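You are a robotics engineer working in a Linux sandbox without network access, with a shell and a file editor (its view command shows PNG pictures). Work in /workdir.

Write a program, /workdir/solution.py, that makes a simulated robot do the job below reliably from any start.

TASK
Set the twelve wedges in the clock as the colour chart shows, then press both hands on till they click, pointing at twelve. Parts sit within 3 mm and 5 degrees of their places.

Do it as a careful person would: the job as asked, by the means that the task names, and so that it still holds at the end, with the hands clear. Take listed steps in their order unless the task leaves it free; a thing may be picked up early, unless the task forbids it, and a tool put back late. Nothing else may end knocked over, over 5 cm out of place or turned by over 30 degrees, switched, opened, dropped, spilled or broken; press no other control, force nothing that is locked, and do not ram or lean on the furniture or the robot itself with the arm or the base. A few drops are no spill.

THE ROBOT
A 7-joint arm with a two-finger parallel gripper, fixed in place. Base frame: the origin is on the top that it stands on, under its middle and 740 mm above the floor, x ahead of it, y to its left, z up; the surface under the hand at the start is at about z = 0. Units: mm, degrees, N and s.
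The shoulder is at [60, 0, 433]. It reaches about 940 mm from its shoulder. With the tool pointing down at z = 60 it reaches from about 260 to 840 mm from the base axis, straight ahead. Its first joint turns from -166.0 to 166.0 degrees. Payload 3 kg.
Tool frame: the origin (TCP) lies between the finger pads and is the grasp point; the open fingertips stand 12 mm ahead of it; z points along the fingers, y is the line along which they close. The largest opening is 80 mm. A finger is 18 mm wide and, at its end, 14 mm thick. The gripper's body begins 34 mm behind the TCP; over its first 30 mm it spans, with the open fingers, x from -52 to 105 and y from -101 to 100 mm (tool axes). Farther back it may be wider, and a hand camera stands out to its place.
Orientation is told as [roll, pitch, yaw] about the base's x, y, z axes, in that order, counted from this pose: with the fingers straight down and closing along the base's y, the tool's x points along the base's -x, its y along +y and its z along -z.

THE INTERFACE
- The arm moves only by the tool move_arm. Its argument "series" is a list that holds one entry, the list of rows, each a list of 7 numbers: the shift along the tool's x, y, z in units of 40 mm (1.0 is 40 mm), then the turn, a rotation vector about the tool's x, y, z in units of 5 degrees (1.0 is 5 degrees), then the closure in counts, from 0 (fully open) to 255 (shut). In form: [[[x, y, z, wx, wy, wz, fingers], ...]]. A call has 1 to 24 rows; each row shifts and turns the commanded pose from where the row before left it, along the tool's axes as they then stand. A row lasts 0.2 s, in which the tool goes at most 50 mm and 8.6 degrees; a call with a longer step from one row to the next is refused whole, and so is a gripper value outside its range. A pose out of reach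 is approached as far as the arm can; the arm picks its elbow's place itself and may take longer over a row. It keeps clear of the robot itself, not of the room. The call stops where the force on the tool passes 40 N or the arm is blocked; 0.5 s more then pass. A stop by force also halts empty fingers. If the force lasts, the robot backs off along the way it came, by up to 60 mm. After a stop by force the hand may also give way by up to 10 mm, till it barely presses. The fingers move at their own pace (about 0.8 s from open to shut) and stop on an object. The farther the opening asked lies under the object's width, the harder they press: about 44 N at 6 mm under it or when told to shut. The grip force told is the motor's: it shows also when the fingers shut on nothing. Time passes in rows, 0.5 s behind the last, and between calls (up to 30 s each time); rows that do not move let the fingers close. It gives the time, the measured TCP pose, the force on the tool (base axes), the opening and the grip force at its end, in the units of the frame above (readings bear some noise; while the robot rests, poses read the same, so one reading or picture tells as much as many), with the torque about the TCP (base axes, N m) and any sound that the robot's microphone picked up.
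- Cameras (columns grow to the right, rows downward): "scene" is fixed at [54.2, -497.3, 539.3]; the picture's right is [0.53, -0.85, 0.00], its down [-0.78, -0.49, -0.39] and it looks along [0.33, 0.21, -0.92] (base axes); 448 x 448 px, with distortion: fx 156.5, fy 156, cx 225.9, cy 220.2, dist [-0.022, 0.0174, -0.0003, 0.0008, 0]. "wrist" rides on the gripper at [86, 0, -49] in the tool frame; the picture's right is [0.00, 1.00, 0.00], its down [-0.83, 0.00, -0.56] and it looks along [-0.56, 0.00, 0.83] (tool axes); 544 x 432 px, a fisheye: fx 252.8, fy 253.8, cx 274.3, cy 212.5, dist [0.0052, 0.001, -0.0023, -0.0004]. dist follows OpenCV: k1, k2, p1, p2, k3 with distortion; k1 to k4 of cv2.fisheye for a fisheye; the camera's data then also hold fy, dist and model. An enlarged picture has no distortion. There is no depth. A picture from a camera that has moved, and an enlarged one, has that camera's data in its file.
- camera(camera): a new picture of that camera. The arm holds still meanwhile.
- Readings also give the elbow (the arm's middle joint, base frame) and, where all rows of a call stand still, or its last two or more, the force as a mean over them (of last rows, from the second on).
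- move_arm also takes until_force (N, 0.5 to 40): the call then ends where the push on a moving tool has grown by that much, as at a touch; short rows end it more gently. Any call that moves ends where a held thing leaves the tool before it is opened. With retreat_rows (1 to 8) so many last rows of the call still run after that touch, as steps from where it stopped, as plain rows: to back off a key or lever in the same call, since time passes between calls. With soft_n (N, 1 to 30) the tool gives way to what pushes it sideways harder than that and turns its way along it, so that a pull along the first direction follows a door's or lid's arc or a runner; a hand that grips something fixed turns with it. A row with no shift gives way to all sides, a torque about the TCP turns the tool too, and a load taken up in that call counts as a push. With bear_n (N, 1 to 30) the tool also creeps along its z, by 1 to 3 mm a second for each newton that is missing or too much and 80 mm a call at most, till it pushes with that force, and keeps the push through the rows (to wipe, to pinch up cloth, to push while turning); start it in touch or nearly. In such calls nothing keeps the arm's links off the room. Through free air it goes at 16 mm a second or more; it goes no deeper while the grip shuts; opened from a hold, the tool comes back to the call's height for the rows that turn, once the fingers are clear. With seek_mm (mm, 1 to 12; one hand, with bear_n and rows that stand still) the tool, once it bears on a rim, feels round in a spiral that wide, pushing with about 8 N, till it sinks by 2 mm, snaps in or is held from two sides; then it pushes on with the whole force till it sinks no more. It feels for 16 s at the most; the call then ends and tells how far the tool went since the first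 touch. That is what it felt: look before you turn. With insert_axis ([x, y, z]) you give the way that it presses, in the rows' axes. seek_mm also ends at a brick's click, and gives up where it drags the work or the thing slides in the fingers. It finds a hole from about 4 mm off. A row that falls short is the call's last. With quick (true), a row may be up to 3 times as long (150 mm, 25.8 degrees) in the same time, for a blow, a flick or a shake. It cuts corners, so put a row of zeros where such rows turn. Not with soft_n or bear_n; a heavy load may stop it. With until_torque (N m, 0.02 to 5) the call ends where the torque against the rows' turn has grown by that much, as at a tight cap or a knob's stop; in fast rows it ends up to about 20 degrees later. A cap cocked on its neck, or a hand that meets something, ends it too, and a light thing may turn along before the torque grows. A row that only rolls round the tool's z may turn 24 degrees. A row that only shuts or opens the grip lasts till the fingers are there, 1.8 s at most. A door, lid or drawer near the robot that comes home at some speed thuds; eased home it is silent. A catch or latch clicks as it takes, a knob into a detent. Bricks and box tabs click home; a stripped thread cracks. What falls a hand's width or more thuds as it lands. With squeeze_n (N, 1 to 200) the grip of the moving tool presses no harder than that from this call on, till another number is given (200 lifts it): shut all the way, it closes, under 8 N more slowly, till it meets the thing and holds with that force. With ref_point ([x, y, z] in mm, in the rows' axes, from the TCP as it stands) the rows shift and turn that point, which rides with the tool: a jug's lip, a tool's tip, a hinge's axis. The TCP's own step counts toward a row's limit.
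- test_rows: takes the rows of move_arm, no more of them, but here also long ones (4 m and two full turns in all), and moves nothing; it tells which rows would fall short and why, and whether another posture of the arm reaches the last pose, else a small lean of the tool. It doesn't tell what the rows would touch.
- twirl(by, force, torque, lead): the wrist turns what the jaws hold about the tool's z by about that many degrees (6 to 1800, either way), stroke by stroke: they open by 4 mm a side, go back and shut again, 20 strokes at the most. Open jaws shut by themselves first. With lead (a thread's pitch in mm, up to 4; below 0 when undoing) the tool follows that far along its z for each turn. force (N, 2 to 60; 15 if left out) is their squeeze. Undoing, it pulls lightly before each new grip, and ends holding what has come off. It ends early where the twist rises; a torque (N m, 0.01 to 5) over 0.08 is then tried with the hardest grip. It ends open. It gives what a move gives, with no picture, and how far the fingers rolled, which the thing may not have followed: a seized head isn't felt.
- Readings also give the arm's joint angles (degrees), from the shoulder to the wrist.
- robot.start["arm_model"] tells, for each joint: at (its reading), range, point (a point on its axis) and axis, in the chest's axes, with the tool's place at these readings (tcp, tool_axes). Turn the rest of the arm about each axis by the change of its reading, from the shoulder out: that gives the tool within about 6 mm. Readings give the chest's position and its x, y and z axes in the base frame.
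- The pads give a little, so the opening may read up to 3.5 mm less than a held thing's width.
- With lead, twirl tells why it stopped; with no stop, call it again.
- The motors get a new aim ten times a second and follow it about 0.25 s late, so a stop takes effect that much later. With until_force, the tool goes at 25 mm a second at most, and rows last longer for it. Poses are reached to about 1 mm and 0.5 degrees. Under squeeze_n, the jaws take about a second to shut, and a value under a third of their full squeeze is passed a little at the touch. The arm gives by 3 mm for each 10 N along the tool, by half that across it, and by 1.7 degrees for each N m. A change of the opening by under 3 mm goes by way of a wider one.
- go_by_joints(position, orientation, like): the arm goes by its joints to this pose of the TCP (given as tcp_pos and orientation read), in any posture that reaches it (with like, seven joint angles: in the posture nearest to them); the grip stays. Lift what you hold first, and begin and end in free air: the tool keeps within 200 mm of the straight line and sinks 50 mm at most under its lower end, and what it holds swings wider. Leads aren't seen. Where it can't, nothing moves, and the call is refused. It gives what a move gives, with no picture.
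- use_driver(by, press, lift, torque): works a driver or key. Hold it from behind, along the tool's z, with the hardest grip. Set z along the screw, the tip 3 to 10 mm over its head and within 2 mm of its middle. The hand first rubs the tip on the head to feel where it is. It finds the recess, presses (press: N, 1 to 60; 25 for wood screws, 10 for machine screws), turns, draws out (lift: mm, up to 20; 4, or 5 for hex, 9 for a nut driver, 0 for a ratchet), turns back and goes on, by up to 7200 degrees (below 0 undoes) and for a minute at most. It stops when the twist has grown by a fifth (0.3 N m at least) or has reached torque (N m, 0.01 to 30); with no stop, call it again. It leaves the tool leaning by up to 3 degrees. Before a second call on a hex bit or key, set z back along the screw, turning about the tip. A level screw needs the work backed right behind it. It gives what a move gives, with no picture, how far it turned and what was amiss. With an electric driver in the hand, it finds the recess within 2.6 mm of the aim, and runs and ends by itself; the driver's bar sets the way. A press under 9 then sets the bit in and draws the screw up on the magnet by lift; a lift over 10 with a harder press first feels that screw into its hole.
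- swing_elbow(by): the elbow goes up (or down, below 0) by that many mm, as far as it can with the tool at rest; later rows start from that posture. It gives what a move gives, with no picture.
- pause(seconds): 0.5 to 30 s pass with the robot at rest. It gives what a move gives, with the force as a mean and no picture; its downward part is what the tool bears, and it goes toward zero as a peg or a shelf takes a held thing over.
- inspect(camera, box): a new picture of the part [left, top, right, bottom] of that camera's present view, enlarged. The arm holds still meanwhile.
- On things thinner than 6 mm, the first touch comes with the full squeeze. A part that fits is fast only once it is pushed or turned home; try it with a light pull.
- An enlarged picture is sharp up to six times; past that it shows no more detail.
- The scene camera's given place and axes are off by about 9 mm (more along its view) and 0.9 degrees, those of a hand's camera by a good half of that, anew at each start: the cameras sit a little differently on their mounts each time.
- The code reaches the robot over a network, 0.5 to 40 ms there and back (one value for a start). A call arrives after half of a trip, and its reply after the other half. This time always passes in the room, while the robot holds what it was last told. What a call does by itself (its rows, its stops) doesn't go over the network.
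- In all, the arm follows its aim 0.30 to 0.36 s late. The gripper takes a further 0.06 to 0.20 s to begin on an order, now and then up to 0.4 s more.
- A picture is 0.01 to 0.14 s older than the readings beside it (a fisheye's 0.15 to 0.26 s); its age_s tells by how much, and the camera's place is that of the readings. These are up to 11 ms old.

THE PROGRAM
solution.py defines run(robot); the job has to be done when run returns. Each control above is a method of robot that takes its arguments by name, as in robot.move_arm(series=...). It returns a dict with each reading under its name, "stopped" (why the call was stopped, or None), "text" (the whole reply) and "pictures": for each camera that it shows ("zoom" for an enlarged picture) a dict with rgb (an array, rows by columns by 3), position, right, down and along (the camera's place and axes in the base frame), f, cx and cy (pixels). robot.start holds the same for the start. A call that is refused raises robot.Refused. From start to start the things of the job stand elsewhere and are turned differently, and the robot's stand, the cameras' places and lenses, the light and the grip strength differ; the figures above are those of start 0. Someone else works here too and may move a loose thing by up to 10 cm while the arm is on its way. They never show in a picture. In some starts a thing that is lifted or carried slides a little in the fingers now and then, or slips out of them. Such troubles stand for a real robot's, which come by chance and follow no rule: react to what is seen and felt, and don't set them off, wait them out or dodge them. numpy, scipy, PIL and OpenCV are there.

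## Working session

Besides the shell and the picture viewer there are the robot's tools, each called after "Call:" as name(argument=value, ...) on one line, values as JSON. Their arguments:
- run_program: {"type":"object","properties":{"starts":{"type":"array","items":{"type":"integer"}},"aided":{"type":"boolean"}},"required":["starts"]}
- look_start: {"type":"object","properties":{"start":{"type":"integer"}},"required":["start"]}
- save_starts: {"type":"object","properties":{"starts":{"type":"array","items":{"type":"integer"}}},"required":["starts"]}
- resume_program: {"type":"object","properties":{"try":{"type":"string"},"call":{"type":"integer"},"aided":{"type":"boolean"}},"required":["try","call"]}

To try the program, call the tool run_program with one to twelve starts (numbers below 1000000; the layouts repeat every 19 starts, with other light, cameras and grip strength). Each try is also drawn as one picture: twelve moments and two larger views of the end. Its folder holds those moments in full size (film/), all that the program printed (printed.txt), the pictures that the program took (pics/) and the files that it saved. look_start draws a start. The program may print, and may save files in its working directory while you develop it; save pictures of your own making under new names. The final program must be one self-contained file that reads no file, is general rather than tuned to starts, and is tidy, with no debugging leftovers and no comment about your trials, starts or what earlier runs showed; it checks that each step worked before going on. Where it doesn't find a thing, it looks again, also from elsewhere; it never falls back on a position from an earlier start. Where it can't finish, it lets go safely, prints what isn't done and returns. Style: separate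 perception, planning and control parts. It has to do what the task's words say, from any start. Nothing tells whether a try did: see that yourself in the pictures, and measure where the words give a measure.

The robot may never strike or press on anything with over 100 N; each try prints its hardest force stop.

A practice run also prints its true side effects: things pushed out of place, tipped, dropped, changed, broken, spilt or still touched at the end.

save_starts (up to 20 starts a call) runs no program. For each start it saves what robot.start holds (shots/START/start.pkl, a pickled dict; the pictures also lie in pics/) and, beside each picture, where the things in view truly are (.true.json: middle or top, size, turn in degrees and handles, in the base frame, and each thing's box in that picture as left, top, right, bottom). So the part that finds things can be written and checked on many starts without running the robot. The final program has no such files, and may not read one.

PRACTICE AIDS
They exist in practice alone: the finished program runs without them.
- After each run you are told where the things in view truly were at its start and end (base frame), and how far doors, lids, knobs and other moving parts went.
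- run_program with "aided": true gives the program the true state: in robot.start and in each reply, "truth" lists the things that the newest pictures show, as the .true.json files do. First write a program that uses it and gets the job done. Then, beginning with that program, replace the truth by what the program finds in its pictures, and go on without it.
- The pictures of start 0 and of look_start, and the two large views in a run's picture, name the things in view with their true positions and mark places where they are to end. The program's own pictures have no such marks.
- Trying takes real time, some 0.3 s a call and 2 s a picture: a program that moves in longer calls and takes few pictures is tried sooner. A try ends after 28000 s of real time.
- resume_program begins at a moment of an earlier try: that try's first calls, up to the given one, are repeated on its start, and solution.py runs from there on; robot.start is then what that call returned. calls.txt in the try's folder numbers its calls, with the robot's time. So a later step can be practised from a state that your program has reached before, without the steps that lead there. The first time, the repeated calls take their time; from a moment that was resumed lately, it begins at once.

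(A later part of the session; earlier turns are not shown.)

```bash
cd /workdir && sed -n 380,760p src/20_perception.py
```

```text
        disc = cv2.getStructuringElement(cv2.MORPH_ELLIPSE, (int(width / self.CELL) | 1,) * 2)
        return cv2.morphologyEx(mask.astype(np.uint8), cv2.MORPH_OPEN, disc) > 0

    def patches(self, mask, least_area):
        """The convex outlines of the mask's patches, the largest first."""
        count, labels, stats, _ = cv2.connectedComponentsWithStats(mask.astype(np.uint8))
        areas = stats[:, cv2.CC_STAT_AREA] * self.CELL ** 2
        return [cv2.convexHull(self.points[labels == i][:, :2].astype(np.float32))[:, 0]
                for i in sorted(range(1, count), key=lambda i: -areas[i]) if areas[i] > least_area]

    def inside(self, polygon, by):
        solid = Solid.prism(polygon, -1000, 1000)
        return solid.distance(self.points.reshape(-1, 3)).reshape(self.seen.shape) < -by


def find_table(views):
    """The outline of the table's top, or None."""
    plan = PlanView(views, 0, lambda view: [view.colours.table])
    patches = plan.patches(plan.opened(plan.layers[0] > 0.5, 12), 60000)
    return cv2.approxPolyDP(np.concatenate([cv2.convexHull(np.concatenate(patches))]), 10, True)[:, 0] if patches else None


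def chart_likeness(views, poses):
    """How well the pictures show a tan dial with coloured patches on white card at each pose."""
    tan = apply(CHART_DIAL, at_height(np.r_[circle(42, 5), circle(98)[1::2]], 0))
    patches = apply(CHART_DIAL, at_height(circle(92, 12), 0))
    paper = apply(CHART_FACE, at_height([(x, y) for x in (-195, 55, 198) for y in (-138, 100)]
                                        + [(68, -20), (198, -20), (-150, -138), (10, -138), (-70, 112)], 0))
    ahead = at_height([(x, -115) for x in np.linspace(-190, 190, 5)], 4)
    groups = np.repeat(np.arange(4), [len(tan), len(patches), len(paper), len(ahead)])
    points = np.einsum("pij,nj->pni", poses[:, :3, :3], np.r_[tan, patches, paper, ahead]) + poses[:, None, :3, 3]
    normals = poses[:, :3, :3] @ CHART_FACE[:3, 2]
    total = np.zeros(len(poses))
    for view in views:
        colours = view.colours
        wanted = np.dstack([colours.wood, colours.other & ~colours.paper, colours.paper, colours.table | colours.wood])
        votes = view.sample(((wanted - 0.6) * view.open_pixels[..., None]).astype(np.float32), points)
        faces_us = dot(normals, unit(view.eye - points[:, 0])) > 0.25
        total += faces_us * votes[:, np.arange(len(groups)), groups].mean(axis=1)
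    return total


def find_chart(views, table, least_score):
    """The chart's pose, or None."""
    plan = PlanView(views, CHART_DIAL[2, 3], lambda view: [view.colours.wood])
    likely = (cv2.blur(plan.layers[0], (15, 15)) > 0.45) & plan.inside(table, 30)
    spots = plan.points[::6, ::6][likely[::6, ::6]]
    middle = frame(origin=CHART_DIAL[:3, 3] * [1, 1, 0])
    poses = np.array([level_frame(x, y, 0, np.degrees(np.arctan2(y, x)) - 90 + yaw) @ inverse(middle)
                      for x, y, _ in spots for yaw in range(-75, 76, 15)]).reshape(-1, 4, 4)
    if not len(poses):
        return None
    steps = np.array([middle @ level_frame(x, y, 0, yaw) @ inverse(middle)
                      for x, y, yaw in itertools.product((-4, 0, 4), (-4, 0, 4), (-3, 0, 3))])
    fits = []
    for pose in poses[np.argsort(-chart_likeness(views, poses))[:5]]:
        for _ in range(6):
            pose = pose @ steps[chart_likeness(views, pose @ steps).argmax()]
        fits.append(fit_chart(views, pose))
    best = max(fits, key=lambda fit: fit.score * min(fit.count, 200))
    return best.pose if best.score > least_score and best.count > 100 else None


def fit_chart(views, pose):
    views = [view for view in views if apply(inverse(pose @ CHART_FACE), view.eye)[2] > 80]
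    if not views:
        return Fit(pose, 0.0, 0.0)
    return fit_outline(views, CHART_OUTLINE, pose, (8, 6, 4, 3, 2), springs((50, 50, 0.01), (0.001, 0.001, 25)))


def read_chart(views, chart):
    """The colours of the chart's patches from one to twelve, against the tan beside them; None if one is not in view."""
    colours = []
    for hour in HOURS:
        place = chart @ CHART_DIAL @ hour_frame(hour)
        patch = apply(place, at_height(circle(6, 6) + (92, 0), 0))
        beside = apply(place, at_height([(x, side * 0.268 * x) for x in (90, 100, 110) for side in (-1, 1)], 0))
        showing = [view for view in views if view.shows(np.r_[patch, beside]).all()
                   and dot(place[:3, 2], unit(view.eye - patch[0])) > 0.3]
        if not showing:
            return None
        view = max(showing, key=lambda view: view.focal[0] / np.linalg.norm(view.eye - patch[0]))
        rgb = view.rgb * view.camera.balance
        colours.append(np.median(view.sample(rgb, patch), axis=0) * CHART_TAN / view.sample(rgb, beside).mean())
    return np.array(colours)


def find_boards(views, table, screens):
    plan = PlanView(views, BOARD_HEIGHT, lambda view: [view.colours.wood], screens)
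    wood = plan.opened((plan.layers[0] > 0.5) & plan.inside(table, 10), 9)
    boxes = [cv2.minAreaRect(patch) for patch in plan.patches(wood, 12000)]
    return [Solid.prism(cv2.boxPoints((middle, np.add(size, 5), angle)), -10, BOARD_HEIGHT)
            for middle, size, angle in boxes]


def find_clutter_and_spots(views, table, screens):
    """The solids of the large things that are no part of the job, and the spots where small things lie."""
    def stands_out(view):
        light = view.colours.light.astype(np.float32)
        dark = light < 0.55 * cv2.morphologyEx(light, cv2.MORPH_CLOSE, np.ones((11, 11), np.uint8))
        return [view.colours.other | dark]

    plan = PlanView(views, 14, stands_out, screens)
    odd = plan.layers[0] * plan.inside(table, 40)
    large = plan.opened(odd > 0.5, 60)
    clutter = []
    for patch in plan.patches(large, 5000):
        patch = cv2.approxPolyDP(patch, 3, True)[:, 0]
        crown = patch.mean(axis=0) + 0.75 * (patch - patch.mean(axis=0))
        clutter.append(Solid(np.r_[at_height(patch, 0), at_height(patch, 25), at_height(crown, CLUTTER_HEIGHT)]))
    odd = cv2.GaussianBlur(odd * ~ndimage.binary_dilation(large, iterations=3), (0, 0), 6 / plan.CELL)
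    peaks = (odd == ndimage.maximum_filter(odd, 13)) & (odd > 0.3) & (np.linalg.norm(plan.points, axis=-1) < 980)
    return clutter, list(plan.points[peaks][np.argsort(-odd[peaks])])


# ---- Wedges and hands ----------------------------------------------------------------

HUE_BANDS = ((-12, 11), (11, 31), (31, 62), (80, 135), (160, 205), (205, 250), (250, 305), (305, 348))


@dataclass
class Blob:
    """A patch of a picture that may be a part: its middle ray, its area (mm2) and the planes that touch it."""
    view: View
    ray: np.ndarray
    area: float
    light: float
    normals: np.ndarray


@dataclass(eq=False)
class Part:
    shape: Shape
    pose: np.ndarray
    score: float = 1.0
    colour_costs: np.ndarray = None
    hour: int = 0
    on_dial: np.ndarray = None

    @property
    def middle(self):
        return apply(self.pose, self.shape.middle)

    @property
    def solids(self):
        return [solid.placed(self.pose) for solid in self.shape.solids]

    @property
    def name(self):
        return f"wedge {self.hour}" if self.shape is WEDGE else self.shape.name


def find_blobs(view, screens):
    """Patches that are neither table nor wood, taken whole and also split by colour."""
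    colours = view.colours
    free = view.open_pixels & ~view.pixels_behind(screens)
    fringe = ndimage.binary_dilation(~free, iterations=2)
    vivid = colours.saturation > 0.2
    kinds = [free, colours.light < 0.5, ~vivid & (colours.light < 1.1), ~vivid & (colours.light > 0.8)]
    kinds += [vivid & colours.within(*band) for band in HUE_BANDS]
    pixel = np.linalg.norm(view.meet_level(np.array(view.rgb.shape[1::-1]) / 2, 20) - view.eye) / view.focal[0]
    disc = cv2.getStructuringElement(cv2.MORPH_ELLIPSE, (max(3, int(2.2 / pixel) | 1),) * 2)
    headings, blobs, taken = circle(1, 16), [], []
    for kind in kinds:
        mask = cv2.morphologyEx((colours.other & free & kind).astype(np.uint8), cv2.MORPH_CLOSE, np.ones((2, 2)))
        count, labels, stats, middles = cv2.connectedComponentsWithStats(cv2.morphologyEx(mask, cv2.MORPH_OPEN, disc))
        for i in range(1, count):
            size = np.linalg.norm(view.meet_level(middles[i], 20) - view.eye) / view.focal[0]
            area = stats[i, cv2.CC_STAT_AREA] * size ** 2
            if not 120 < area < 2600 or any(np.abs(stats[i, :4] - box).max() * size < 2 for box in taken):
                continue
            patch = labels == i
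            if (patch & fringe).sum() * size > 40:
                continue
            taken.append(stats[i, :4])
            hull = cv2.convexHull(np.argwhere(patch)[:, ::-1].astype(np.int32))[:, 0]
            touch = hull[(headings @ hull.T).argmax(axis=1)]
            normals = unit(np.cross(view.rays(touch + headings[:, ::-1] * [-1, 1]), view.rays(touch)))
            middle = view.rays((hull.max(axis=0) + hull.min(axis=0)) / 2)
            normals *= -np.sign(normals @ middle)[:, None]
            blobs.append(Blob(view, middle, area, float(np.median(colours.light[patch])), normals))
    return blobs


def crossing(a, b):
    """The point where two blobs' rays pass each other, and by how much they miss."""
    lengths = np.linalg.lstsq(np.c_[a.ray, -b.ray], b.view.eye - a.view.eye, rcond=None)[0]
    on_a, on_b = a.view.eye + lengths[0] * a.ray, b.view.eye + lengths[1] * b.ray
    return (on_a + on_b) / 2, np.linalg.norm(on_a - on_b)


@lru_cache(maxsize=None)
def attitudes():
    """Rotations spread over all ways to lie."""
    heights = np.linspace(1, -1, 200)
    leans = Rotation.from_euler("yz", np.c_[np.arccos(heights), 2.39996 * np.arange(200)]).as_matrix()
    return np.array([lean @ turn(Z, spin) for lean in leans for spin in range(0, 360, 15)])


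def likely_poses(shape, blobs, count):
    """Distinct poses in which the shape best fills the planes that touch the blobs."""
    normals = np.concatenate([blob.normals for blob in blobs])
    limits = np.concatenate([blob.normals @ blob.view.eye for blob in blobs])
    rotations = attitudes()
    room = limits - ((normals @ rotations).reshape(-1, 3) @ shape.corners.T).max(axis=1).reshape(len(rotations), -1)
    origins = room @ np.linalg.pinv(normals).T
    misfit = np.sqrt(np.abs(room - origins @ normals.T) + 0.3).mean(axis=1)
    upright = rotations[:, 2, 2] > 0.999
    poses = []
    for turn_index in range(count):
        best = (misfit + (100 * ~upright if turn_index < 2 else 0)).argmin()
        poses.append(frame(rotations[best], origins[best]))
        for symmetry in shape.symmetries:
            likeness = np.einsum("nij,ij->n", rotations, rotations[best] @ symmetry[:3, :3])
            misfit[(likeness > 1 + 2 * np.cos(np.radians(25))) & (upright | (turn_index >= 2))] = np.inf
    return poses


def upright_form(shape, pose):
    return max((pose @ symmetry for symmetry in shape.symmetries), key=lambda form: form[2, 2])


def levelled(shape, pose):
    """The pose turned so that the part's lowest face is level, and the angle that this takes."""
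    normals = (shape.solids[0].planes[:, :3] if shape is WEDGE else np.array([Z, -Z])) @ pose[:3, :3].T
    normal, middle = normals[normals[:, 2].argmin()], apply(pose, shape.middle)
    tilt = angle_between(normal, -Z)
    return frame(turn(unit(np.cross(normal, -Z)), tilt), middle) @ shifted(pose, -middle), tilt


def height_off_support(shape, pose, dial):
    """How far the part's lowest point is above the nearest height at which it could rest there."""
    levels = [0, BOARD_HEIGHT]
    if np.linalg.norm(pose[:2, 3] - dial[:2, 3]) < DIAL_RADIUS + 15:
        levels += [POCKET_FLOOR, DIAL_FACE] + ([] if shape is WEDGE else [NUT_TOP, SLEEVE_TOP])
    return min(apply(pose, shape.corners)[:, 2].min() - np.array(levels), key=abs)


def fit_resting(views, shape, pose, dial, screens, play=10.0):
    """Refits a part that lies about, give or take `play`: flat on its support if the pictures allow that."""
    reaches = (2, 1.2, 0.7)
    free = fit_part(views, shape, pose, reaches, springs(play, 2 * play), screens)
    flat, tilt = levelled(shape, free.pose)
    height = height_off_support(shape, flat, dial)
    if tilt < 8 and abs(height) < 3:
        fit = fit_part(views, shape, shifted(flat, -height * Z), reaches, springs((5, 5, 0.01), (0.01, 0.01, 10)), screens)
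        if fit.score > free.score - (0.15 if tilt < 3 else 0.06):
            return fit
    return free


def plausibility(shape, fit, dial):
    """The fit's score, less a penalty where the part would float, sink into the table or lie in an unusual way."""
    afloat = max(abs(height_off_support(shape, fit.pose, dial)) - 2, 0)
    return fit.score - min(0.04 * afloat, 0.2) - 0.03 * (upright_form(shape, fit.pose)[2, 2] < 0.7)


def match_part(views, blobs, hands, dial, screens):
    """The wedge, or the one of these hands, that best explains blobs seen from different places; or None."""
    def best_first(fits):
        return sorted(fits, key=lambda found: -plausibility(*found, dial))

    shapes = [WEDGE] if max(blob.area for blob in blobs) > 450 else []
    if max(blob.area for blob in blobs) < 900 and min(blob.light for blob in blobs) < 0.7:
        shapes += hands
    fits = best_first((shape, fit_part(views, shape, pose, (3, 2, 1.2), screens=screens))
                      for shape in shapes for pose in likely_poses(shape, blobs, 7))
    fits = best_first((shape, fit_resting(views, shape, fit.pose, dial, screens)) for shape, fit in fits[:3])
    if not fits or fits[0][1].count < 25 or plausibility(*fits[0], dial) < 0.65:
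        return None
    shape, fit = fits[0]
    score = min(plausibility(shape, fit, dial), 1 if shown_twice(views, shape, fit.pose) else SURE - 0.1)
    return Part(shape, upright_form(shape, fit.pose), score)


def shown_twice(views, shape, pose, screens=()):
    return sum(view.shows(apply(pose, shape.corners), screens=screens).all() for view in views) >= 2


def find_parts(views, dial, screens, known, doubtful):
    """The parts, other than the known ones, that two of the pictures show; with the doubtful ones that none betters."""
    blobs = [find_blobs(view, screens) for view in views]
    pairs = [(*crossing(a, b), a, b) for first, second in itertools.combinations(blobs, 2)
             for a in first for b in second if 0.4 < a.area / b.area < 2.5]
    pairs = [pair for pair in pairs if pair[1] < 7 and -2 < pair[0][2] < 75]
    hands = [hand for hand in (HOUR_HAND, MINUTE_HAND) if not any(part.shape is hand for part in known)]
    found, tried = list(doubtful), []
    for point, _, a, b in sorted(pairs, key=lambda pair: pair[1] - min(pair[2].area, pair[3].area) / 300):
        settled = [*known, *(part for part in found if part.score >= SURE)]
        if (any(solid.distance(point[None])[0] < 6 for part in settled for solid in part.solids)
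                or sum(np.linalg.norm(point - other) < 15 for other in tried) >= 4):
            continue
        tried.append(point)
        part = match_part(views, (a, b), hands, dial, [*screens, *(solid for other in settled for solid in other.solids)])
        if part and not any(overlap(part, other) for other in known):
            rivals = [other for other in found if overlap(part, other)]
            if all(part.score > rival.score for rival in rivals):
                found = [other for other in found if other not in rivals] + [part]
    return found


def overlap(a, b):
    return any(solid.distance(np.r_[[one.middle], apply(one.pose, (one.shape.corners + one.shape.middle) / 2)]).min() < 0
               for one, other in ((a, b), (b, a)) for solid in other.solids)


def face_colours(view, wedge, screens):
    """For each face in view: its colour against the light round about, its clipped channels, and whether it looks up."""
    levels = view.sample(view.colours.ground_light, wedge.middle + at_height(np.r_[circle(38), circle(50)], -WEDGE_HEIGHT / 2))
    level = np.percentile(levels[levels > 0.3], 70) if (levels > 0.3).sum() > 8 else 1.0
    body = wedge.solids[0]
    for plane in body.planes:
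        corners = body.corners[np.abs(body.corners @ plane[:3] + plane[3]) < 0.1]
        middle = corners.mean(axis=0)
        points = np.r_[corners + middle, (corners + 3 * middle) / 2] / 2
        seen = view.shows(points, screens=screens)
        if seen.sum() > 3 and plane[:3] @ unit(view.eye - middle) > 0.3:
            rgb = np.median(view.sample(view.rgb, points[seen]), axis=0)
            yield rgb * view.camera.balance / (view.colours.exposure * level), rgb > CLIPPED, plane[2] > 0.7


def face_costs(rgb, clipped, looks_up, wanted):
    """How unlikely each wanted colour is to look like this, over all the light and glare that such a face may get."""
    light, glare = (grid.reshape(-1, 1) for grid in np.meshgrid(np.exp(np.linspace(-3.5, 1, 46)), np.linspace(0, 1.9, 39) ** 2))
    if looks_up:
        shaded = 0.03 * (light > 0.25) * (light < 1)
        odds, noise = (np.exp(-0.5 * (np.log(light) / 0.25) ** 2) + shaded) * np.exp(-glare / 0.7), 0.06
    else:
        odds, noise = np.exp(-0.5 * (np.log(light / 0.2) / 0.6) ** 2 - glare / 0.1), 0.13
    errors = (light * wanted[:, None] ** GAMMA + glare) ** (1 / GAMMA) - rgb
    errors = np.where(clipped, np.minimum(errors, 0), errors) / noise
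    return -np.log(np.exp(-0.5 * dot(errors, errors)) @ odds[:, 0] / odds.sum() + 1e-4 * 3 ** clipped.sum())


def weigh_colours(views, wedge, screens, wanted):
    """Adds what the pictures that show the wedge in its present place say against each wanted colour."""
    costs = np.zeros(len(wanted)) if wedge.colour_costs is None else wedge.colour_costs
    for view in views:
        if fit_part([view], WEDGE, wedge.pose, (), screens=screens).score > 0.5:
            costs = costs + sum(face_costs(*face, wanted) for face in face_colours(view, wedge, screens))
    wedge.colour_costs = costs - costs.min()


def match_colours(wedges):
    """For each wedge, the hour whose colour it has, each hour used once. Of too many, the most doubtful get 0."""
    costs, hours = [wedge.colour_costs - 100 * wedge.score for wedge in wedges], [0] * len(wedges)
    for row, column in zip(*linear_sum_assignment(np.reshape(costs, (len(wedges), len(HOURS))))):
        hours[row] = HOURS[column]
    return hours


def fit_held(view, shape, tool, in_hand, skew):
    """Where a part sits in the fingers, which hold it square to within `skew` degrees.

    One picture tells little of depth, so a slide along the fingers, or a hub that has rolled
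    between them, is tried before a slide across them.
    """
    def fit_from(x=0, z=0, tilt=0, roll=0, across=0.25, swing=0.7, skew=skew):
        start = tool @ frame(turn(Y, tilt), (x, 0, z)) @ in_hand @ frame(turn(Z, roll))
        stiffness = springs((across, 0.3, 6), (skew, swing, skew))
        return fit_part([view], shape, start, (3, 2, 1.2, 0.8, 0.5), stiffness, axes=tool[:3, :3])

    best = fit_from()
    slid = [dict(z=z) for z in (-3, 4, 8, 12)]
    rolled = [] if shape is WEDGE else [dict(roll=roll, skew=6) for roll in (-28, -20, -13, -6, 6, 13, 20, 28)]
    turned = [dict(x=x, z=z, tilt=tilt, across=6, swing=15, skew=3 * skew)
              for x in (-6, 0, 6) for z in (0, 5, 10) for tilt in (0, -12, 12, -25, 25)]
    for starts in (slid + rolled, turned):
        if best.score < 0.84:
            other = max((fit_from(**start) for start in starts), key=lambda fit: fit.score)
            best = other if other.score > best.score + 0.04 else best
    return Fit(inverse(tool) @ best.pose, best.score, best.count)
```

```bash
cd /workdir && cat devtools.py t_common.py t_why2.py t_why3.py tv.py; ls runs | tail -15
```

```text
"""Dev only: records every call to rec.pkl and traces the Job's steps into trace.txt."""
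import pickle,time,traceback,functools,os,json,numpy as np
class Halt(Exception): pass
class Rec:
    def __init__(s,robot,log):
        s._r=robot; s.Refused=robot.Refused; s.start=robot.start; s._f=open('rec.pkl','wb'); pickle.dump(('start',{},robot.start),s._f); s._log=log; s.n=0; s.clock=0
    def __getattr__(s,name):
        def call(**k):
            s.n+=1
            try: r=getattr(s._r,name)(**k)
            except s.Refused as e:
                pickle.dump((name,k,('refused',str(e))),s._f); s._log(f'!REFUSED {name} {e}'); raise
            pickle.dump((name,k,r),s._f); s._f.flush(); s.clock=r.get('clock',s.clock)
            h=[l for l in r['text'].split('\n') if l.startswith('heard') or 'out of reach' in l or 'fall short' in l]
            if r.get('stopped') or h: s._log(f"  ~{name} {(r.get('stopped') or '').replace('the force on the tool changed by as much as was asked; the commanded pose now lies on the row','touch')[:70].split(chr(39))[0]} {str(h)[:200] if h else ''} {r.get('tcp_pos')} F{r.get('contact_force')}")
            return r
        return call
def instrument(G,log):
    np.set_printoptions(suppress=True,linewidth=250)
    def f(v):
        if isinstance(v,G['Part']): return v.name
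        if isinstance(v,G['Fit']): return f'Fit({v.score:.2f},{v.count:.0f})'
        if isinstance(v,G['Pick']): return f"Pick(w{v.grip.width:.0f} open{v.opening:.0f} lean{G['lean_of'](v.tool):.0f} at{v.tool[:3,3].round()})"
        if isinstance(v,G['Put']): return f"Put(lean{G['lean_of'](v.tool):.0f})"
        if isinstance(v,G['Shape']): return v.name
        if isinstance(v,np.ndarray): return str((v[:3,3] if v.shape==(4,4) else v).round(1))
        if isinstance(v,(tuple,list)): return '['+','.join(f(x) for x in v[:6])+']'
        if isinstance(v,G['View']): return 'V'
        return str(round(v,2) if isinstance(v,float) else v)[:30]
    def tr(owner,name,post=None,pre=True):
        fn=owner[name] if isinstance(owner,dict) else getattr(owner,name)
        @functools.wraps(fn)
        def w(*a,**k):
            args=' '.join(f(x) for x in (a if isinstance(owner,dict) else a[1:]))
            if pre: log(f'>{name} {args}')
            r=fn(*a,**k); t=post(r,*a) if post else f(r)
            if t not in(None,'None'): log(f'  <{name} {t}')
            return r
        if isinstance(owner,dict): owner[name]=w
        else: setattr(owner,name,w)
    J=G['Job']; tw=lambda T:(lambda t:np.r_[t[:3],np.degrees(t[3:])].round(2))(G['twist_of'](T))
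    for n in ('examine','look_for_lost','lay_down','find_dial_again','back_off','pick_up','search'): tr(J,n)
    tr(J,'travel',lambda r,*a:None if r else 'FAILED '+f(a[1]),False)
    tr(G['Planner'],'next_step',lambda r,*a:r and f'{r.part.name} seat={r.to_seat} cost {r.cost:.0f}',False); tr(J,'still_there',lambda r,*a:None if r else 'NO',False)
    tr(J,'tune_camera',lambda r,j:f'{tw(j.camera.mount)} {(j.camera.lens*1000).round(1)} dial {f(j.scene.dial)} {np.degrees(np.arctan2(j.scene.dial[1,0],j.scene.dial[0,0])):.1f}',False)
    tr(G,'fit_held',lambda r,v,s,t,ih,sc:f'{f(r)} d{np.r_[(r.pose-ih)[:3,3].round(2),tw(r.pose@G["inverse"](ih))[3:]]}',False)
    tr(G,'fit_dial',lambda r,v,d,*a:f'{f(r)} d{tw(G["inverse"](d)@r.pose)[[0,1,2,5]]}',False)
    tr(G,'find_parts',lambda r,*a:' '.join(f'{p.shape.name[:3]}{p.middle.round()}t{G["angle_between"](p.pose[:3,2],G["Z"]):.0f}s{p.score:.2f}' for p in r),False)
    tr(J,'lower_into',lambda r,j,put,e:f'err{(j.arm.tool@j.in_hand-put.tool@j.in_hand)[:3,3].round(2)} rot{tw(G["inverse"](put.tool)@j.arm.tool)[3:]} lean{G["lean_of"](put.tool):.0f}',False)
    tr(J,'settle',lambda r,j,put:f'{r} h{j.height_over(put):.1f}',False)
    tr(J,'check_seated',lambda r,j,p:f'{p.name} fitted={p in j.scene.fitted} {tw(G["inverse"](j.scene.seat(p))@p.pose)}',False)
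    fr=G['fit_resting']
    def fit_resting(views,shape,pose,*a,**k):
        r=fr(views,shape,pose,*a,**k)
        if len(views)==1: log(f'  <fit_resting {f(r)} d{tw(G["inverse"](pose)@r.pose)} z{r.pose[2,3]:.1f}')
        return r
    G['fit_resting']=fit_resting
    tr(J,'feel_for_opening'); tr(J,'correct_depth'); tr(J,'press_home',lambda r,j,put,fo:f'{r} {fo}N h{j.height_over(put):.1f}',False)
    tr(J,'sort_out',lambda r,j:f'loose {len(j.scene.loose)} fitted {len(j.scene.fitted)}',False)
    tr(G['Arm'],'shut',lambda r,a,w:f'{r} gap {a.gap} for {w:.1f}',False)
def dump(j,start,path):
    s=j.scene
    def pk(p): return dict(shape=p.shape.name,pose=p.pose,score=p.score,colour_costs=p.colour_costs,hour=p.hour,on_dial=p.on_dial)
    pickle.dump(dict(table=s.table,chart=s.chart,dial=s.dial,boards=[b.corners for b in s.boards],clutter=[b.corners for b in s.clutter],loose=[pk(p) for p in s.loose],fitted=[pk(p) for p in s.fitted],
      held=j.held and pk(j.held),in_hand=j.in_hand,posture=j.arm.posture,gap=j.arm.gap,start={k:v for k,v in start.items() if k!='pictures'},chart_colours=j.chart_colours),open(path,'wb'))
def wrap(G):
    run=G['run']
    def dev_run(robot):
        t0=time.time(); out=open('trace.txt','w'); rec=None
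        def log(s): out.write(f'{rec.n if rec else 0:4d} {rec.clock if rec else 0:5.0f} {time.time()-t0:5.0f} {s}\n'); out.flush()
        rec=Rec(robot,log); instrument(G,log)
        cfg=json.load(open('/workdir/dev.json')) if os.path.exists('/workdir/dev.json') else {}
        fac=G['Job'].fit_and_check
        def fit_and_check(j,*a):
            if not os.path.exists('survey.pkl'): dump(j,robot.start,'survey.pkl')
            if not cfg.get('survey_only'): return fac(j,*a)
        G['Job'].fit_and_check=fit_and_check
        if cfg.get('max_parts'):
            ns=G['Planner'].next_step; cnt=[0]
            def next_step(j,p):
                cnt[0]+=1
                if cnt[0]>cfg['max_parts']: raise G['Stuck']('dev limit')
                return ns(j,p)
            G['Planner'].next_step=next_step
        try: run(rec)
        except Exception: log(traceback.format_exc()); print(traceback.format_exc()[-500:])
        log('end'); print(f'calls {rec.n} sim {rec.clock:.0f} real {time.time()-t0:.0f} cpu {time.process_time():.0f}')
    return dev_run
import pickle,time,numpy as np,cv2
from sol import *
import sol
np.set_printoptions(linewidth=200,suppress=True,precision=2)
STARTS=(1,3,4,8,9,11,14,17)
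def ori2R(o): return Rotation.from_euler('xyz',o,degrees=True).as_matrix()@np.diag([-1.,1,-1])
def load(s,run='012'):
    L=pickle.load(open(f'runs/{run}_start{s}/log.pkl','rb'))
    try: T=pickle.load(open(f'runs/{run}_start{s}/truth.pkl','rb'))
    except OSError: T=None
    cam=Camera(); V={}; tool=None
    for tag,r in L:
        if 'tcp_pos' in r: tool=frame(ori2R(r['orientation']),r['tcp_pos']); gap=r['finger_gap']
        for k,p in r.get('pictures',{}).items():
            if k=='scene': continue
            scr=sol.robot_screens(tool,gap) if tool is not None and hasattr(sol,'robot_screens') else ()
            v=View(p,cam,scr); v.tool=tool; V.setdefault(tag,[]).append(v)
    return V,T,cam
def true_dial(T):
    d=T['clock dial']; a=d['yaw']+90; return level_frame(*d['centre'][:2],0,a)@frame(origin=(-10,0,0))
def draw(view,outline,pose,im=None,reach=1,screens=(),k=1):
    if im is None: im=cv2.resize(view.rgb[...,::-1].astype(np.uint8),None,fx=k,fy=k,interpolation=cv2.INTER_CUBIC)
    t=trace_outline(view,outline.placed(pose),reach,screens)
    for p,a in zip(view.project(t.points),t.agreement):
        cv2.circle(im,tuple(np.round(((p+.5)*k-.5)*16).astype(int)),12,(0,255,0) if a>.5 else (255,0,255),-1,cv2.LINE_AA,4)
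    return im
def grid(ims,n,out):
    H=max(i.shape[0] for i in ims);W=max(i.shape[1] for i in ims)
    ims=[cv2.copyMakeBorder(i,0,H-i.shape[0],0,W-i.shape[1],0) for i in ims]
    while len(ims)%n: ims.append(ims[0]*0)
    cv2.imwrite(out,np.vstack([np.hstack(ims[i:i+n]) for i in range(0,len(ims),n)]))
def loadc(s,run='012'):
    V,T,cam=load(s,run); cam.mount,dial,cam.lens=pickle.load(open('v/mounts.pkl','rb'))[s]; return V,T,cam,dial
def crop(view,shape,pose,half=38,size=300,screens=()):
    c=apply(pose,shape.middle); u=view.project(c); h=half*view.focal[0]/np.linalg.norm(c-view.eye); k=size/2/h
    M=np.array([[k,0,size/2-k*u[0]],[0,k,size/2-k*u[1]]]); im=cv2.warpAffine(view.rgb[...,::-1].astype(np.uint8),M,(size,size),flags=cv2.INTER_CUBIC)
    own=[s.placed(pose).grown(-.6) for s in shape.solids] if len(shape.solids)>1 else []
    t=trace_outline(view,shape.outline.placed(pose),.5,[*screens,*own])
    for p,a in zip(view.project(t.points),t.agreement):
        cv2.circle(im,tuple(np.round((M@np.r_[p,1])*16).astype(int)),18,(0,255,0) if a>.5 else (255,0,255),-1,cv2.LINE_AA,4)
    return im
def rec(run):
    f=open(f'runs/{run}/rec.pkl','rb'); L=[]
    while True:
        try: L.append(pickle.load(f))
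        except EOFError: return L
def tool_of(r): return frame(ori2R(r['orientation']),r['tcp_pos'])
def cam_of(run):
    import re
    t=[l for l in open(f'runs/{run}/trace.txt') if '<tune_camera' in l][0]; b=re.findall(r'\[([^\]]*)\]',t)
    m=np.array(b[0].split(),float); cam=Camera(); cam.mount=nudge(np.r_[m[:3],np.radians(m[3:])]); cam.lens=np.array(b[1].split(),float)/1000
    return cam
def view_at(L,n,cam):
    k=n
    while not isinstance(L[k][2],dict) or 'tcp_pos' not in L[k][2]: k-=1
    r=L[k][2]; p=L[n][2]['pictures']; p=p.get('zoom') or p['wrist']
    v=View(p,cam,robot_screens(tool_of(r),r['finger_gap'])); v.tool=tool_of(r); v.truth={t['name']:t for t in L[n][2].get('truth',[])}; return v
class End(Exception): pass
class Replay:
    class Refused(Exception): pass
    def __init__(s,L,upto): s.L=L; s.start=L[0][2]; s.n=0; s.upto=upto
    def __getattr__(s,name):
        def call(**k):
            s.n+=1
            if s.n>s.upto or s.n>=len(s.L) or s.L[s.n][0]!=name: raise End(s.n)
            r=s.L[s.n][2]
            if isinstance(r,tuple): raise s.Refused(r[1])
            return r
        return call
def old_module(run):
    import types
    src=open(f'runs/{run}/solution.py').read().split('# ---------------- development')[0]; import sys
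    m=types.ModuleType('old'); sys.modules['old']=m; exec(compile(src,f'runs/{run}/solution.py','exec'),m.__dict__); return m
def replay(run,upto,m=None):
    m=m or old_module(run); r=Replay(rec(run),upto); j=m.Job(r)
    try: j.work()
    except End as e: print('ended at',e)
    return m,j
def yaw_of(p): return float(np.degrees(np.arctan2(p[1,0],p[0,0])))
def state(run,n=0):
    """scene saved by t_state.py -> (dict, scene, planner)"""
    d=pickle.load(open(f'v/state_{run}_{n}.pkl' if n else f'runs/{run}/survey.pkl','rb')); shapes={s.name:s for s in (WEDGE,HOUR_HAND,MINUTE_HAND)}
    mk=lambda p:Part(**{k:v for k,v in dict(p,shape=shapes[p['shape']]).items() if k!='colours'})
    s=Scene(d['table'],d['chart'],d['dial'],[Solid(c) for c in d['boards']],[Solid(c) for c in d['clutter']],[mk(p) for p in d['loose']],[mk(p) for p in d['fitted']])
    d['held']=d['held'] and mk(d['held'])
    return d,s,Planner(Kinematics(d['start']),s)
from t_plan import *
def stuck(l):
    d,s,P=scene_of(l); st={n:(pose,f) for n,pose,f in pickle.load(open(f'v/stuck{l}.pkl','rb'))}
    for p in list(s.loose): p.pose=st[p.name][0]; s.enter(p)
    return d,s,P
def named(s,p):
    N=[('pole',POLE.grown(60)),('plate',PLATE.grown(3)),('ped',PEDESTAL.grown(3)),('col',COLUMN.grown(32)),('table',Solid([], np.array([[0, 0, 1, -1.5]])))]
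    N+=[('chart',x.grown(12)) for x in s.chart_solids()]+[('wall',x) for x in s.tall_solids()[3:]]+[('clutter',x) for x in s.clutter]+[('board',x.grown(1)) for x in s.boards]+[('dial',x.grown(1)) for x in s.dial_solids()]
    return N+[(o.name,x.grown(1)) for o in s.loose+s.fitted if o is not p for x in o.solids]
def why(s,P,p,top=6):
    N=named(s,p); out=[]
    for g in P.usable_grips(p):
        tool=p.pose@g.tool; cl=hand_clouds(g.width+6); way=line_of(tool,-55*tool[:3,2])
        c=sorted((round(Obstacles([x]).clearance(cl,way,5,-30),1),n) for n,x in N+[('self',x) for x in p.solids])
        out.append((c[0][0],[x for x in c if x[0]<0],round(g.width),round(lean_of(tool)),round(g.cost),bool(np.isfinite(P.postures([tool])[1][0])),bool(np.isfinite(P.postures([way[-1]])[1][0]))))
    for o in sorted(out,key=lambda o:-o[0]+100*(not o[5]))[:top]: print('   ',str(o).replace('np.float64',''))
if __name__=='__main__':
  for l,name in ((5,'wedge 7'),(7,'minute hand'),(8,'hour hand'),(12,'minute hand'),(14,'wedge 7')):
    d,s,P=stuck(l); p=[p for p in s.loose if p.name==name][0]; print(l,name); why(s,P,p)
from t_why2 import *
from scipy.optimize import minimize
def explore(s,P,p,lim,nstart=8):
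    N=named(s,p); O=Obstacles([x for _,x in N]); me=Obstacles(p.solids)
    def tool_of_(g,v):
        piv=frame(origin=apply(inverse(g.tool),p.shape.middle))
        return p.pose@g.tool@piv@nudge(np.r_[v[0],0,v[1],np.radians(v[2:])])@inverse(piv)
    def room(g,v):
        tool=tool_of_(g,v); cl=hand_clouds(g.width+9); way=line_of(tool,-55*tool[:3,2],28)
        return min(O.clearance(cl,way,5,-30),me.clearance(cl,way,5,-30)+1, Obstacles(p.solids[1:]).clearance(hand_clouds(g.width)[1:],way[:1],5,-30)-1 if len(p.solids)>1 else 5)
    G=P.usable_grips(p); ok=np.isfinite(P.postures([p.pose@g.tool for g in G])[1])
    G=sorted((g for g,o in zip(G,ok) if o),key=lambda g:-room(g,np.zeros(5))); st=[]
    for g in G:
        if all(not is_near(g.tool,o.tool,99,14) for o in st): st.append(g)
        if len(st)==nstart: break
    res=[]
    for g in st:
        r=minimize(lambda u:-room(g,lim*np.sin(u))+0.3*np.sum(np.sin(u)**2),np.zeros(5),method='Nelder-Mead',options=dict(initial_simplex=np.r_[[np.zeros(5)],np.eye(5)*0.7],maxfev=120))
        v=lim*np.sin(r.x); tool=tool_of_(g,v); cl=hand_clouds(g.width+9); way=line_of(tool,-55*tool[:3,2])
        c=sorted((round(float(Obstacles([x]).clearance(cl,way,5,-30)),1),n) for n,x in N+[('self',x) for x in p.solids])
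        res.append((round(float(room(g,v)),1),round(g.width),round(g.cost),round(lean_of(tool)),'cam',tool[:3,0].round(1),v.round(1),c[:3],P.follows(way[-1],tool)))
    for r in sorted(res,key=lambda r:-r[0])[:3]: print('   ',*r)
if __name__=='__main__':
  for l,name in ((5,'wedge 7'),(8,'hour hand'),(14,'wedge 7')):
    for kind in ('end','alone'):
        d,s,P=stuck(l); p=[p for p in s.loose if p.name==name][0]
        if kind=='alone': s.loose=[p]; s.fitted=[]
        for lim in ([5,2,.01,8,.01],[5,2,15,8,12]):
            t=time.time(); print(l,name,kind,lim); explore(s,P,p,np.array(lim,float))
"""compact trace: python tv.py run [from [to]]; -a for all lines"""
import sys,re
a=[x for x in sys.argv[1:] if x!='-a']; full='-a' in sys.argv
lo=int(a[1]) if len(a)>1 else 0; hi=int(a[2]) if len(a)>2 else 10**9
out=[]
for l in open(f'runs/{a[0]}/trace.txt'):
    m=re.match(r'\s*(\d+)\s+(\d+)\s+(\d+) (.*)',l)
    if not m: out.append(l.rstrip()); continue
    n,t=int(m[1]),m[4].strip()
    if not lo<=n<=hi: continue
    t=re.sub(r'\s+',' ',t).replace('[ ','[').replace(' ]',']')
    if not full:
        sc=re.search(r'Fit\(([\d.]+),(\d+)',t)
        if t.startswith(('>search','<search','>look_for','<back_off','<pick_up True','<sort_out','<shut True','>feel')): continue
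        if t.startswith('~move_arm') and 'touch' in t and 'heard' not in t: continue
        if t.startswith('<fit_dial') and (float(sc[1])>.8 or int(sc[2])<20): continue
        if t.startswith('<fit_resting') and float(sc[1])>.75: continue
        if t.startswith('<fit_held'):
            d=[abs(float(x)) for x in re.search(r'd\[(.*)\]',t)[1].split()]
            if float(sc[1])>.82 and max(d)<1.5: continue
        if t.startswith('<lower_into'):
            e=[float(x) for x in re.search(r'err\[(.*?)\]',t)[1].split()]
            if e[2]<1.5: continue
        if t.startswith('<settle True'): continue
        if t.startswith('<check_seated') and 'True' in t: out[-1]+=' OK'; continue
        if t.startswith('<find_parts'): t='<found '+' '.join(re.findall(r'(\w{3})\[[^\]]*\]t\d+s0(\.\d+)',t).__iter__().__class__ and [x+y for x,y in re.findall(r'(\w{3})\[[^\]]*\]t\d+s0(\.\d+)',t)]); out[-1]+=' '+t; continue
        if t.startswith('<next_step'): pend=t.split('seat=')[1].replace('True cost ','c').replace('False cost ','SHIFT c'); continue
        if t.startswith('>pick_up'): t+=' '+globals().get('pend','')
        t=t.replace('>pick_up ','').replace('Pick','')
    out.append(f'{n} {t}'[:230])
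print('\n'.join(out))
021_start36
021_start37
022_start19
023_start39
023_start40
023_start42
023_start43
023_start45
023_start46
023_start47
023_start48
023_start49
023_start50
023_start52
023_start55
```

```bash
cd /workdir && python tv.py 023_start50 | head -120; cat t_plan.py
```

```text
30 <tune_camera [5.61 0.9 -6.35 -0.36 -0.11 -0.24] [-0.7 0. -1.1] dial [279.9 181.9 -0.] 176.2
30 >examine [268.5 563.1] 116.26 0 <found wed.88 wed.90 wed.91 wed.88
40 >examine [316.5 -176.5] 143.49 0 <found wed.96 wed.70 wed.88 min.89
50 >examine [318. 411.5] 159.56 0 <found wed.70 wed.94 wed.87 hou.92
59 >examine [163.5 -190.] 116.46 0 <found wed.70 wed.86 wed.93
69 >examine [183. -37.] 110 0 <found wed.70 wed.80
78 >examine [492. 800.] 110 0 <found wed.70
87 >examine [310. -17.5 19.] 110 -25 <found 
97 wedge 12 (w44 open64 lean33 at[174. -149. 26.]) SHIFT c31
104 >lay_down
110 >examine [100.1 -339.4 13.1] 190 <found wed.94
119 wedge 12 (w30 open50 lean22 at[95. -338. 25.]) c60
131 <fit_held Fit(0.89,45) d[-0.54 -0.01 1.12 -0.26 2.04 0.75] OK
138 wedge 11 (w33 open53 lean30 at[149. -246. 22.]) c77
155 <fit_dial Fit(0.68,64) d[0.6 -1.31 -0. -0.56]
155 <fit_dial Fit(0.68,64) d[0.6 -1.31 -0. -0.56] OK
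155 wedge 10 (w44 open64 lean23 at[304. 601. 30.]) c29
167 <fit_held Fit(0.88,40) d[-1.39 0.09 3.36 0.03 -6.38 -0.01] OK
174 wedge 7 (w36 open56 lean46 at[186. -34. 25.]) SHIFT c69
179 <fit_resting Fit(0.03,46) d[-0. -0. 0. 0. -0. -0.] z15.8
179 <still_there NO
180 >examine [177.2 -35.6 15.8] 190 <found wed.70
189 >examine [153.2 48.9 11.] 110 -25 <found wed.76
198 <pick_up False
198 wedge 1 (w44 open64 lean22 at[223. 405. 33.]) c19 OK
216 wedge 3 (w44 open64 lean0 at[308. 514. 30.]) c5 OK
233 wedge 4 (w44 open64 lean0 at[236. 591. 30.]) c7
244 <fit_held Fit(0.91,37) d[0.26 -0.01 -0.44 0.04 2.35 -0.05] OK
252 wedge 10 (w44 open64 lean15 at[230. 104. 42.]) SHIFT c19
259 >lay_down
265 >examine [500.3 39.6 10.6] 190 <found wed.76 wed.89
274 >examine [153. 48.5 11.] 110 -25 <found 
283 wedge 10 (w44 open64 lean15 at[503. 40. 24.]) c22 OK
301 wedge 10 (w44 open64 lean15 at[230. 104. 42.]) SHIFT c19
308 >lay_down
314 >examine [499.7 40.1 10.8] 190 <found wed.90
323 wedge 5 (w44 open64 lean0 at[310. -18. 30.]) c19 OK
340 wedge 6 (w44 open64 lean0 at[301. 411. 30.]) c13 OK
357 wedge 7 (w36 open45 lean53 at[164. 45. 26.]) SHIFT c88
364 ~move_arm ["out of reach, approached as far as the arm can: row 12 (row 12: the arm would meet the robot's body; short by 5.0 mm and 0.0 degrees)"] [170.2, 43.9, 29.4] F[-0.3, 0.1, 0.0]
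366 >examine [154. 49.3 11.] 190 <found 
375 <pick_up False
375 wedge 8 (w44 open64 lean0 at[233. 523. 30.]) c7 OK
393 wedge 9 (w44 open64 lean22 at[291. -105. 33.]) c28
403 <fit_held Fit(0.91,42) d[-0.82 0.09 0.72 -0.01 1.98 0.01]
406 <lower_into err[-0.05 0.26 3.96] rot[-0.37 0.18 -0.09] lean21
409 <feel_for_opening True OK
413 wedge 9 (w44 open64 lean8 at[274. 91. 42.]) SHIFT c14
420 >lay_down
422 <fit_held Fit(0.84,38) d[-0.85 0.08 0.59 -0.01 1.96 0.03]
426 >examine [499.6 -120.5 10.2] 190 <found wed.87
435 wedge 9 (w44 open64 lean7 at[499. -120. 24.]) c16
446 <fit_held Fit(0.79,40) d[-0.01 0. -0.65 0. -0.04 -0.] OK
454 wedge 10 (w44 open64 lean15 at[502. 40. 24.]) c22 OK
473 wedge 9 (w44 open64 lean8 at[274. 90. 42.]) SHIFT c15
480 >lay_down
486 >examine [500.5 39.9 10.4] 190 <found wed.89
495 wedge 10 (w44 open64 lean15 at[229. 105. 42.]) SHIFT c19
502 >lay_down
509 >examine [120.1 380.2 11.4] 190 <found wed.86
518 wedge 10 (w44 open64 lean15 at[121. 383. 24.]) c22
532 <lower_into err[0.51 0.16 3.74] rot[-0.16 -0.15 -0.16] lean15
536 <feel_for_opening True OK
540 wedge 9 (w44 open64 lean7 at[500. 40. 24.]) c17 OK
559 wedge 10 (w44 open64 lean15 at[229. 105. 42.]) SHIFT c19
566 >lay_down
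573 >examine [500.2 40. 10.7] 190 <found wed.89
582 wedge 9 (w44 open64 lean8 at[274. 91. 42.]) SHIFT c14
589 >lay_down
591 <fit_held Fit(0.84,38) d[-1.23 0.07 1.61 -0.03 2.25 0.04]
595 >examine [500.3 -120. 10.6] 190 <found wed.88
604 wedge 9 (w44 open64 lean7 at[500. -120. 24.]) c16
618 <lower_into err[0.21 -0.57 4.89] rot[-0.52 0.13 0.13] lean8
621 <feel_for_opening True OK
625 wedge 2 (w34 open54 lean7 at[343. -251. 22.]) c67
633 !REFUSED go_by_joints it found no way there; nothing moved
641 <lower_into err[0.46 0.58 4.62] rot[-0.17 -0.25 0.02] lean7
645 <feel_for_opening True
649 <fit_dial Fit(0.60,37) d[-0.24 -0.02 0. -0.28]
649 <fit_dial Fit(0.62,36) d[-0.23 -0.02 0. -0.28] OK
649 wedge 7 (w36 open45 lean49 at[164. 46. 26.]) SHIFT c88
655 ~move_arm ["out of reach, approached as far as the arm can: row 11 (row 11: the arm would meet the robot's body; short by 5.0 mm and 0.0 degrees)"] [173.1, 44.1, 32.7] F[-0.5, -0.2, 0.6]
657 >examine [154.3 48.8 11.] 190 <found 
667 <pick_up False
667 wedge 9 (w44 open64 lean7 at[274. 90. 42.]) SHIFT c14
675 >lay_down
681 >examine [500.5 -119.8 10.6] 190 <found wed.88
691 >examine [278.7 182.4 -0.] 150 <found 
702 >examine [279. 183.7 -0.] 150 <found 
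713 wedge 7 (w36 open45 lean53 at[164. 45. 26.]) SHIFT c87
720 ~move_arm ["out of reach, approached as far as the arm can: row 11 (row 11: the arm would meet the robot's body; short by 4.0 mm and 0.0 degrees)"] [171.5, 42.9, 31.1] F[-0.1, -0.7, -0.6]
722 >examine [154.2 49.3 11.] 190 <found 
731 <pick_up False
731 >examine [279. 183.2 -0.] 150 <found 
742 end
from t_survey import *
import os
def scene_of(layout):
    run=('020' if layout<10 else '021')+f'_start{19+layout}'
    f=f'v/truth_{run}.pkl'
    if not os.path.exists(f): pickle.dump(truth_of(run),open(f,'wb'))
    T=pickle.load(open(f,'rb')); d,s,P=state(run)
    for h in HOURS:
        t=T[COL[h]+' wedge']; p=min((p for p in s.loose if p.shape is WEDGE),key=lambda p:np.linalg.norm(p.middle-t['centre'])); p.hour=h
        if np.linalg.norm(p.middle-t['centre'])>4: p.pose=level_frame(*t['centre'],t['yaw']+90)
    if layout==12:
        p=[p for p in s.loose if p.shape is MINUTE_HAND][0]; p.pose=level_frame(*p.pose[:2,3],8,yaw_of(p.pose))
    return d,s,P
def simulate(d,s,P,verbose=False,disturb=None):
    posture=d['posture']; rounds=Counter(); log=[]; n=0; t0=time.process_time(); legs=0
    def go(tool,clouds):
        nonlocal posture,legs
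        st=P.path(posture,tool,clouds)
        if st is None:
            for g in P.ways_out(posture,P.kinematics.tool_at(posture),clouds)[:1]:
                posture=P.kinematics.solve([g],[posture])[0]; st=P.path(posture,tool,clouds); log.append('(backoff)')
        if st is None: log.append('NOPATH'); P.failures+=[tool]*2; return False
        posture=st[-1][1]; legs+=len(st); return True
    def slide(*tools):
        nonlocal posture
        for t in tools:
            q=P.kinematics.solve([t],[posture])[0]
            if np.isnan(q).any(): log.append('NOSLIDE')
            else: posture=q
    for shape in (WEDGE,HOUR_HAND,MINUTE_HAND):
        while True:
            if disturb: disturb(n,s,log)
            parts=[p for p in s.loose if p.shape is shape and rounds[p.name]<8]
            if not parts: break
            parts.sort(key=lambda p:(rounds[p.name]//4,-P.urgency(p),p.hour))
            t1=time.process_time(); step=P.next_step(parts); n+=1
            if step is None or n>40: return False,log+['STUCK '+','.join(p.name for p in parts)],time.process_time()-t0
            p,pick=step.part,step.pick; rounds[p.name]+=1; nm=str(p.hour) if p.shape is WEDGE else p.name[0]
            if not go(pick.before,hand_clouds(80)): continue
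            slide(pick.tool,shifted(pick.tool,pick.lift)); ih=inverse(pick.grip.tool); s.forget(p); w=pick.grip.width; cl=hand_clouds(w,p.shape,ih); put=None
            if step.to_seat:
                goal=min((s.seat(p)@y for y in p.shape.symmetries),key=lambda g:lean_of(g@inverse(ih)))
                put=P.put_at(p,goal,ih,w,leeway=1.2)
                if put and go(put.above,cl):
                    slide(put.tool,put.above); p.pose=upright_form(p.shape,goal); s.enter(p)
                    kind='' if p.shape is not WEDGE or w>43 else 't' if w==22 else 's'
                    log.append(nm+kind+(f'[{step.cost:.0f} {lean_of(pick.tool):.0f}>{lean_of(put.tool):.0f}]' if step.cost>28 or verbose else '')); continue
                log.append('NOSEAT')
            for _ in range(4):
                put=P.plan_laying(p,ih,w,pick.tool[:3,3])
                if put and go(put.above,cl): break
            else: return False,log+['NOLAY '+nm],time.process_time()-t0
            slide(put.tool,put.above); tilt=levelled(p.shape,put.tool@ih)[1]; p.pose=upright_form(p.shape,settled_on(p.shape,put.tool@ih)); s.enter(p)
            log.append(f'shift{nm}[{step.cost:.0f} w{w:.0f} l{lean_of(pick.tool):.0f} t{tilt:.0f} up{p.pose[2,2]:.1f}]')
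    return len(s.fitted)==14,log,time.process_time()-t0
if __name__=='__main__':
    for l in sys.argv[1:]:
        ok,log,t=simulate(*scene_of(int(l))); print(l,ok,'%.0fs'%t,' '.join(log),flush=True)
```

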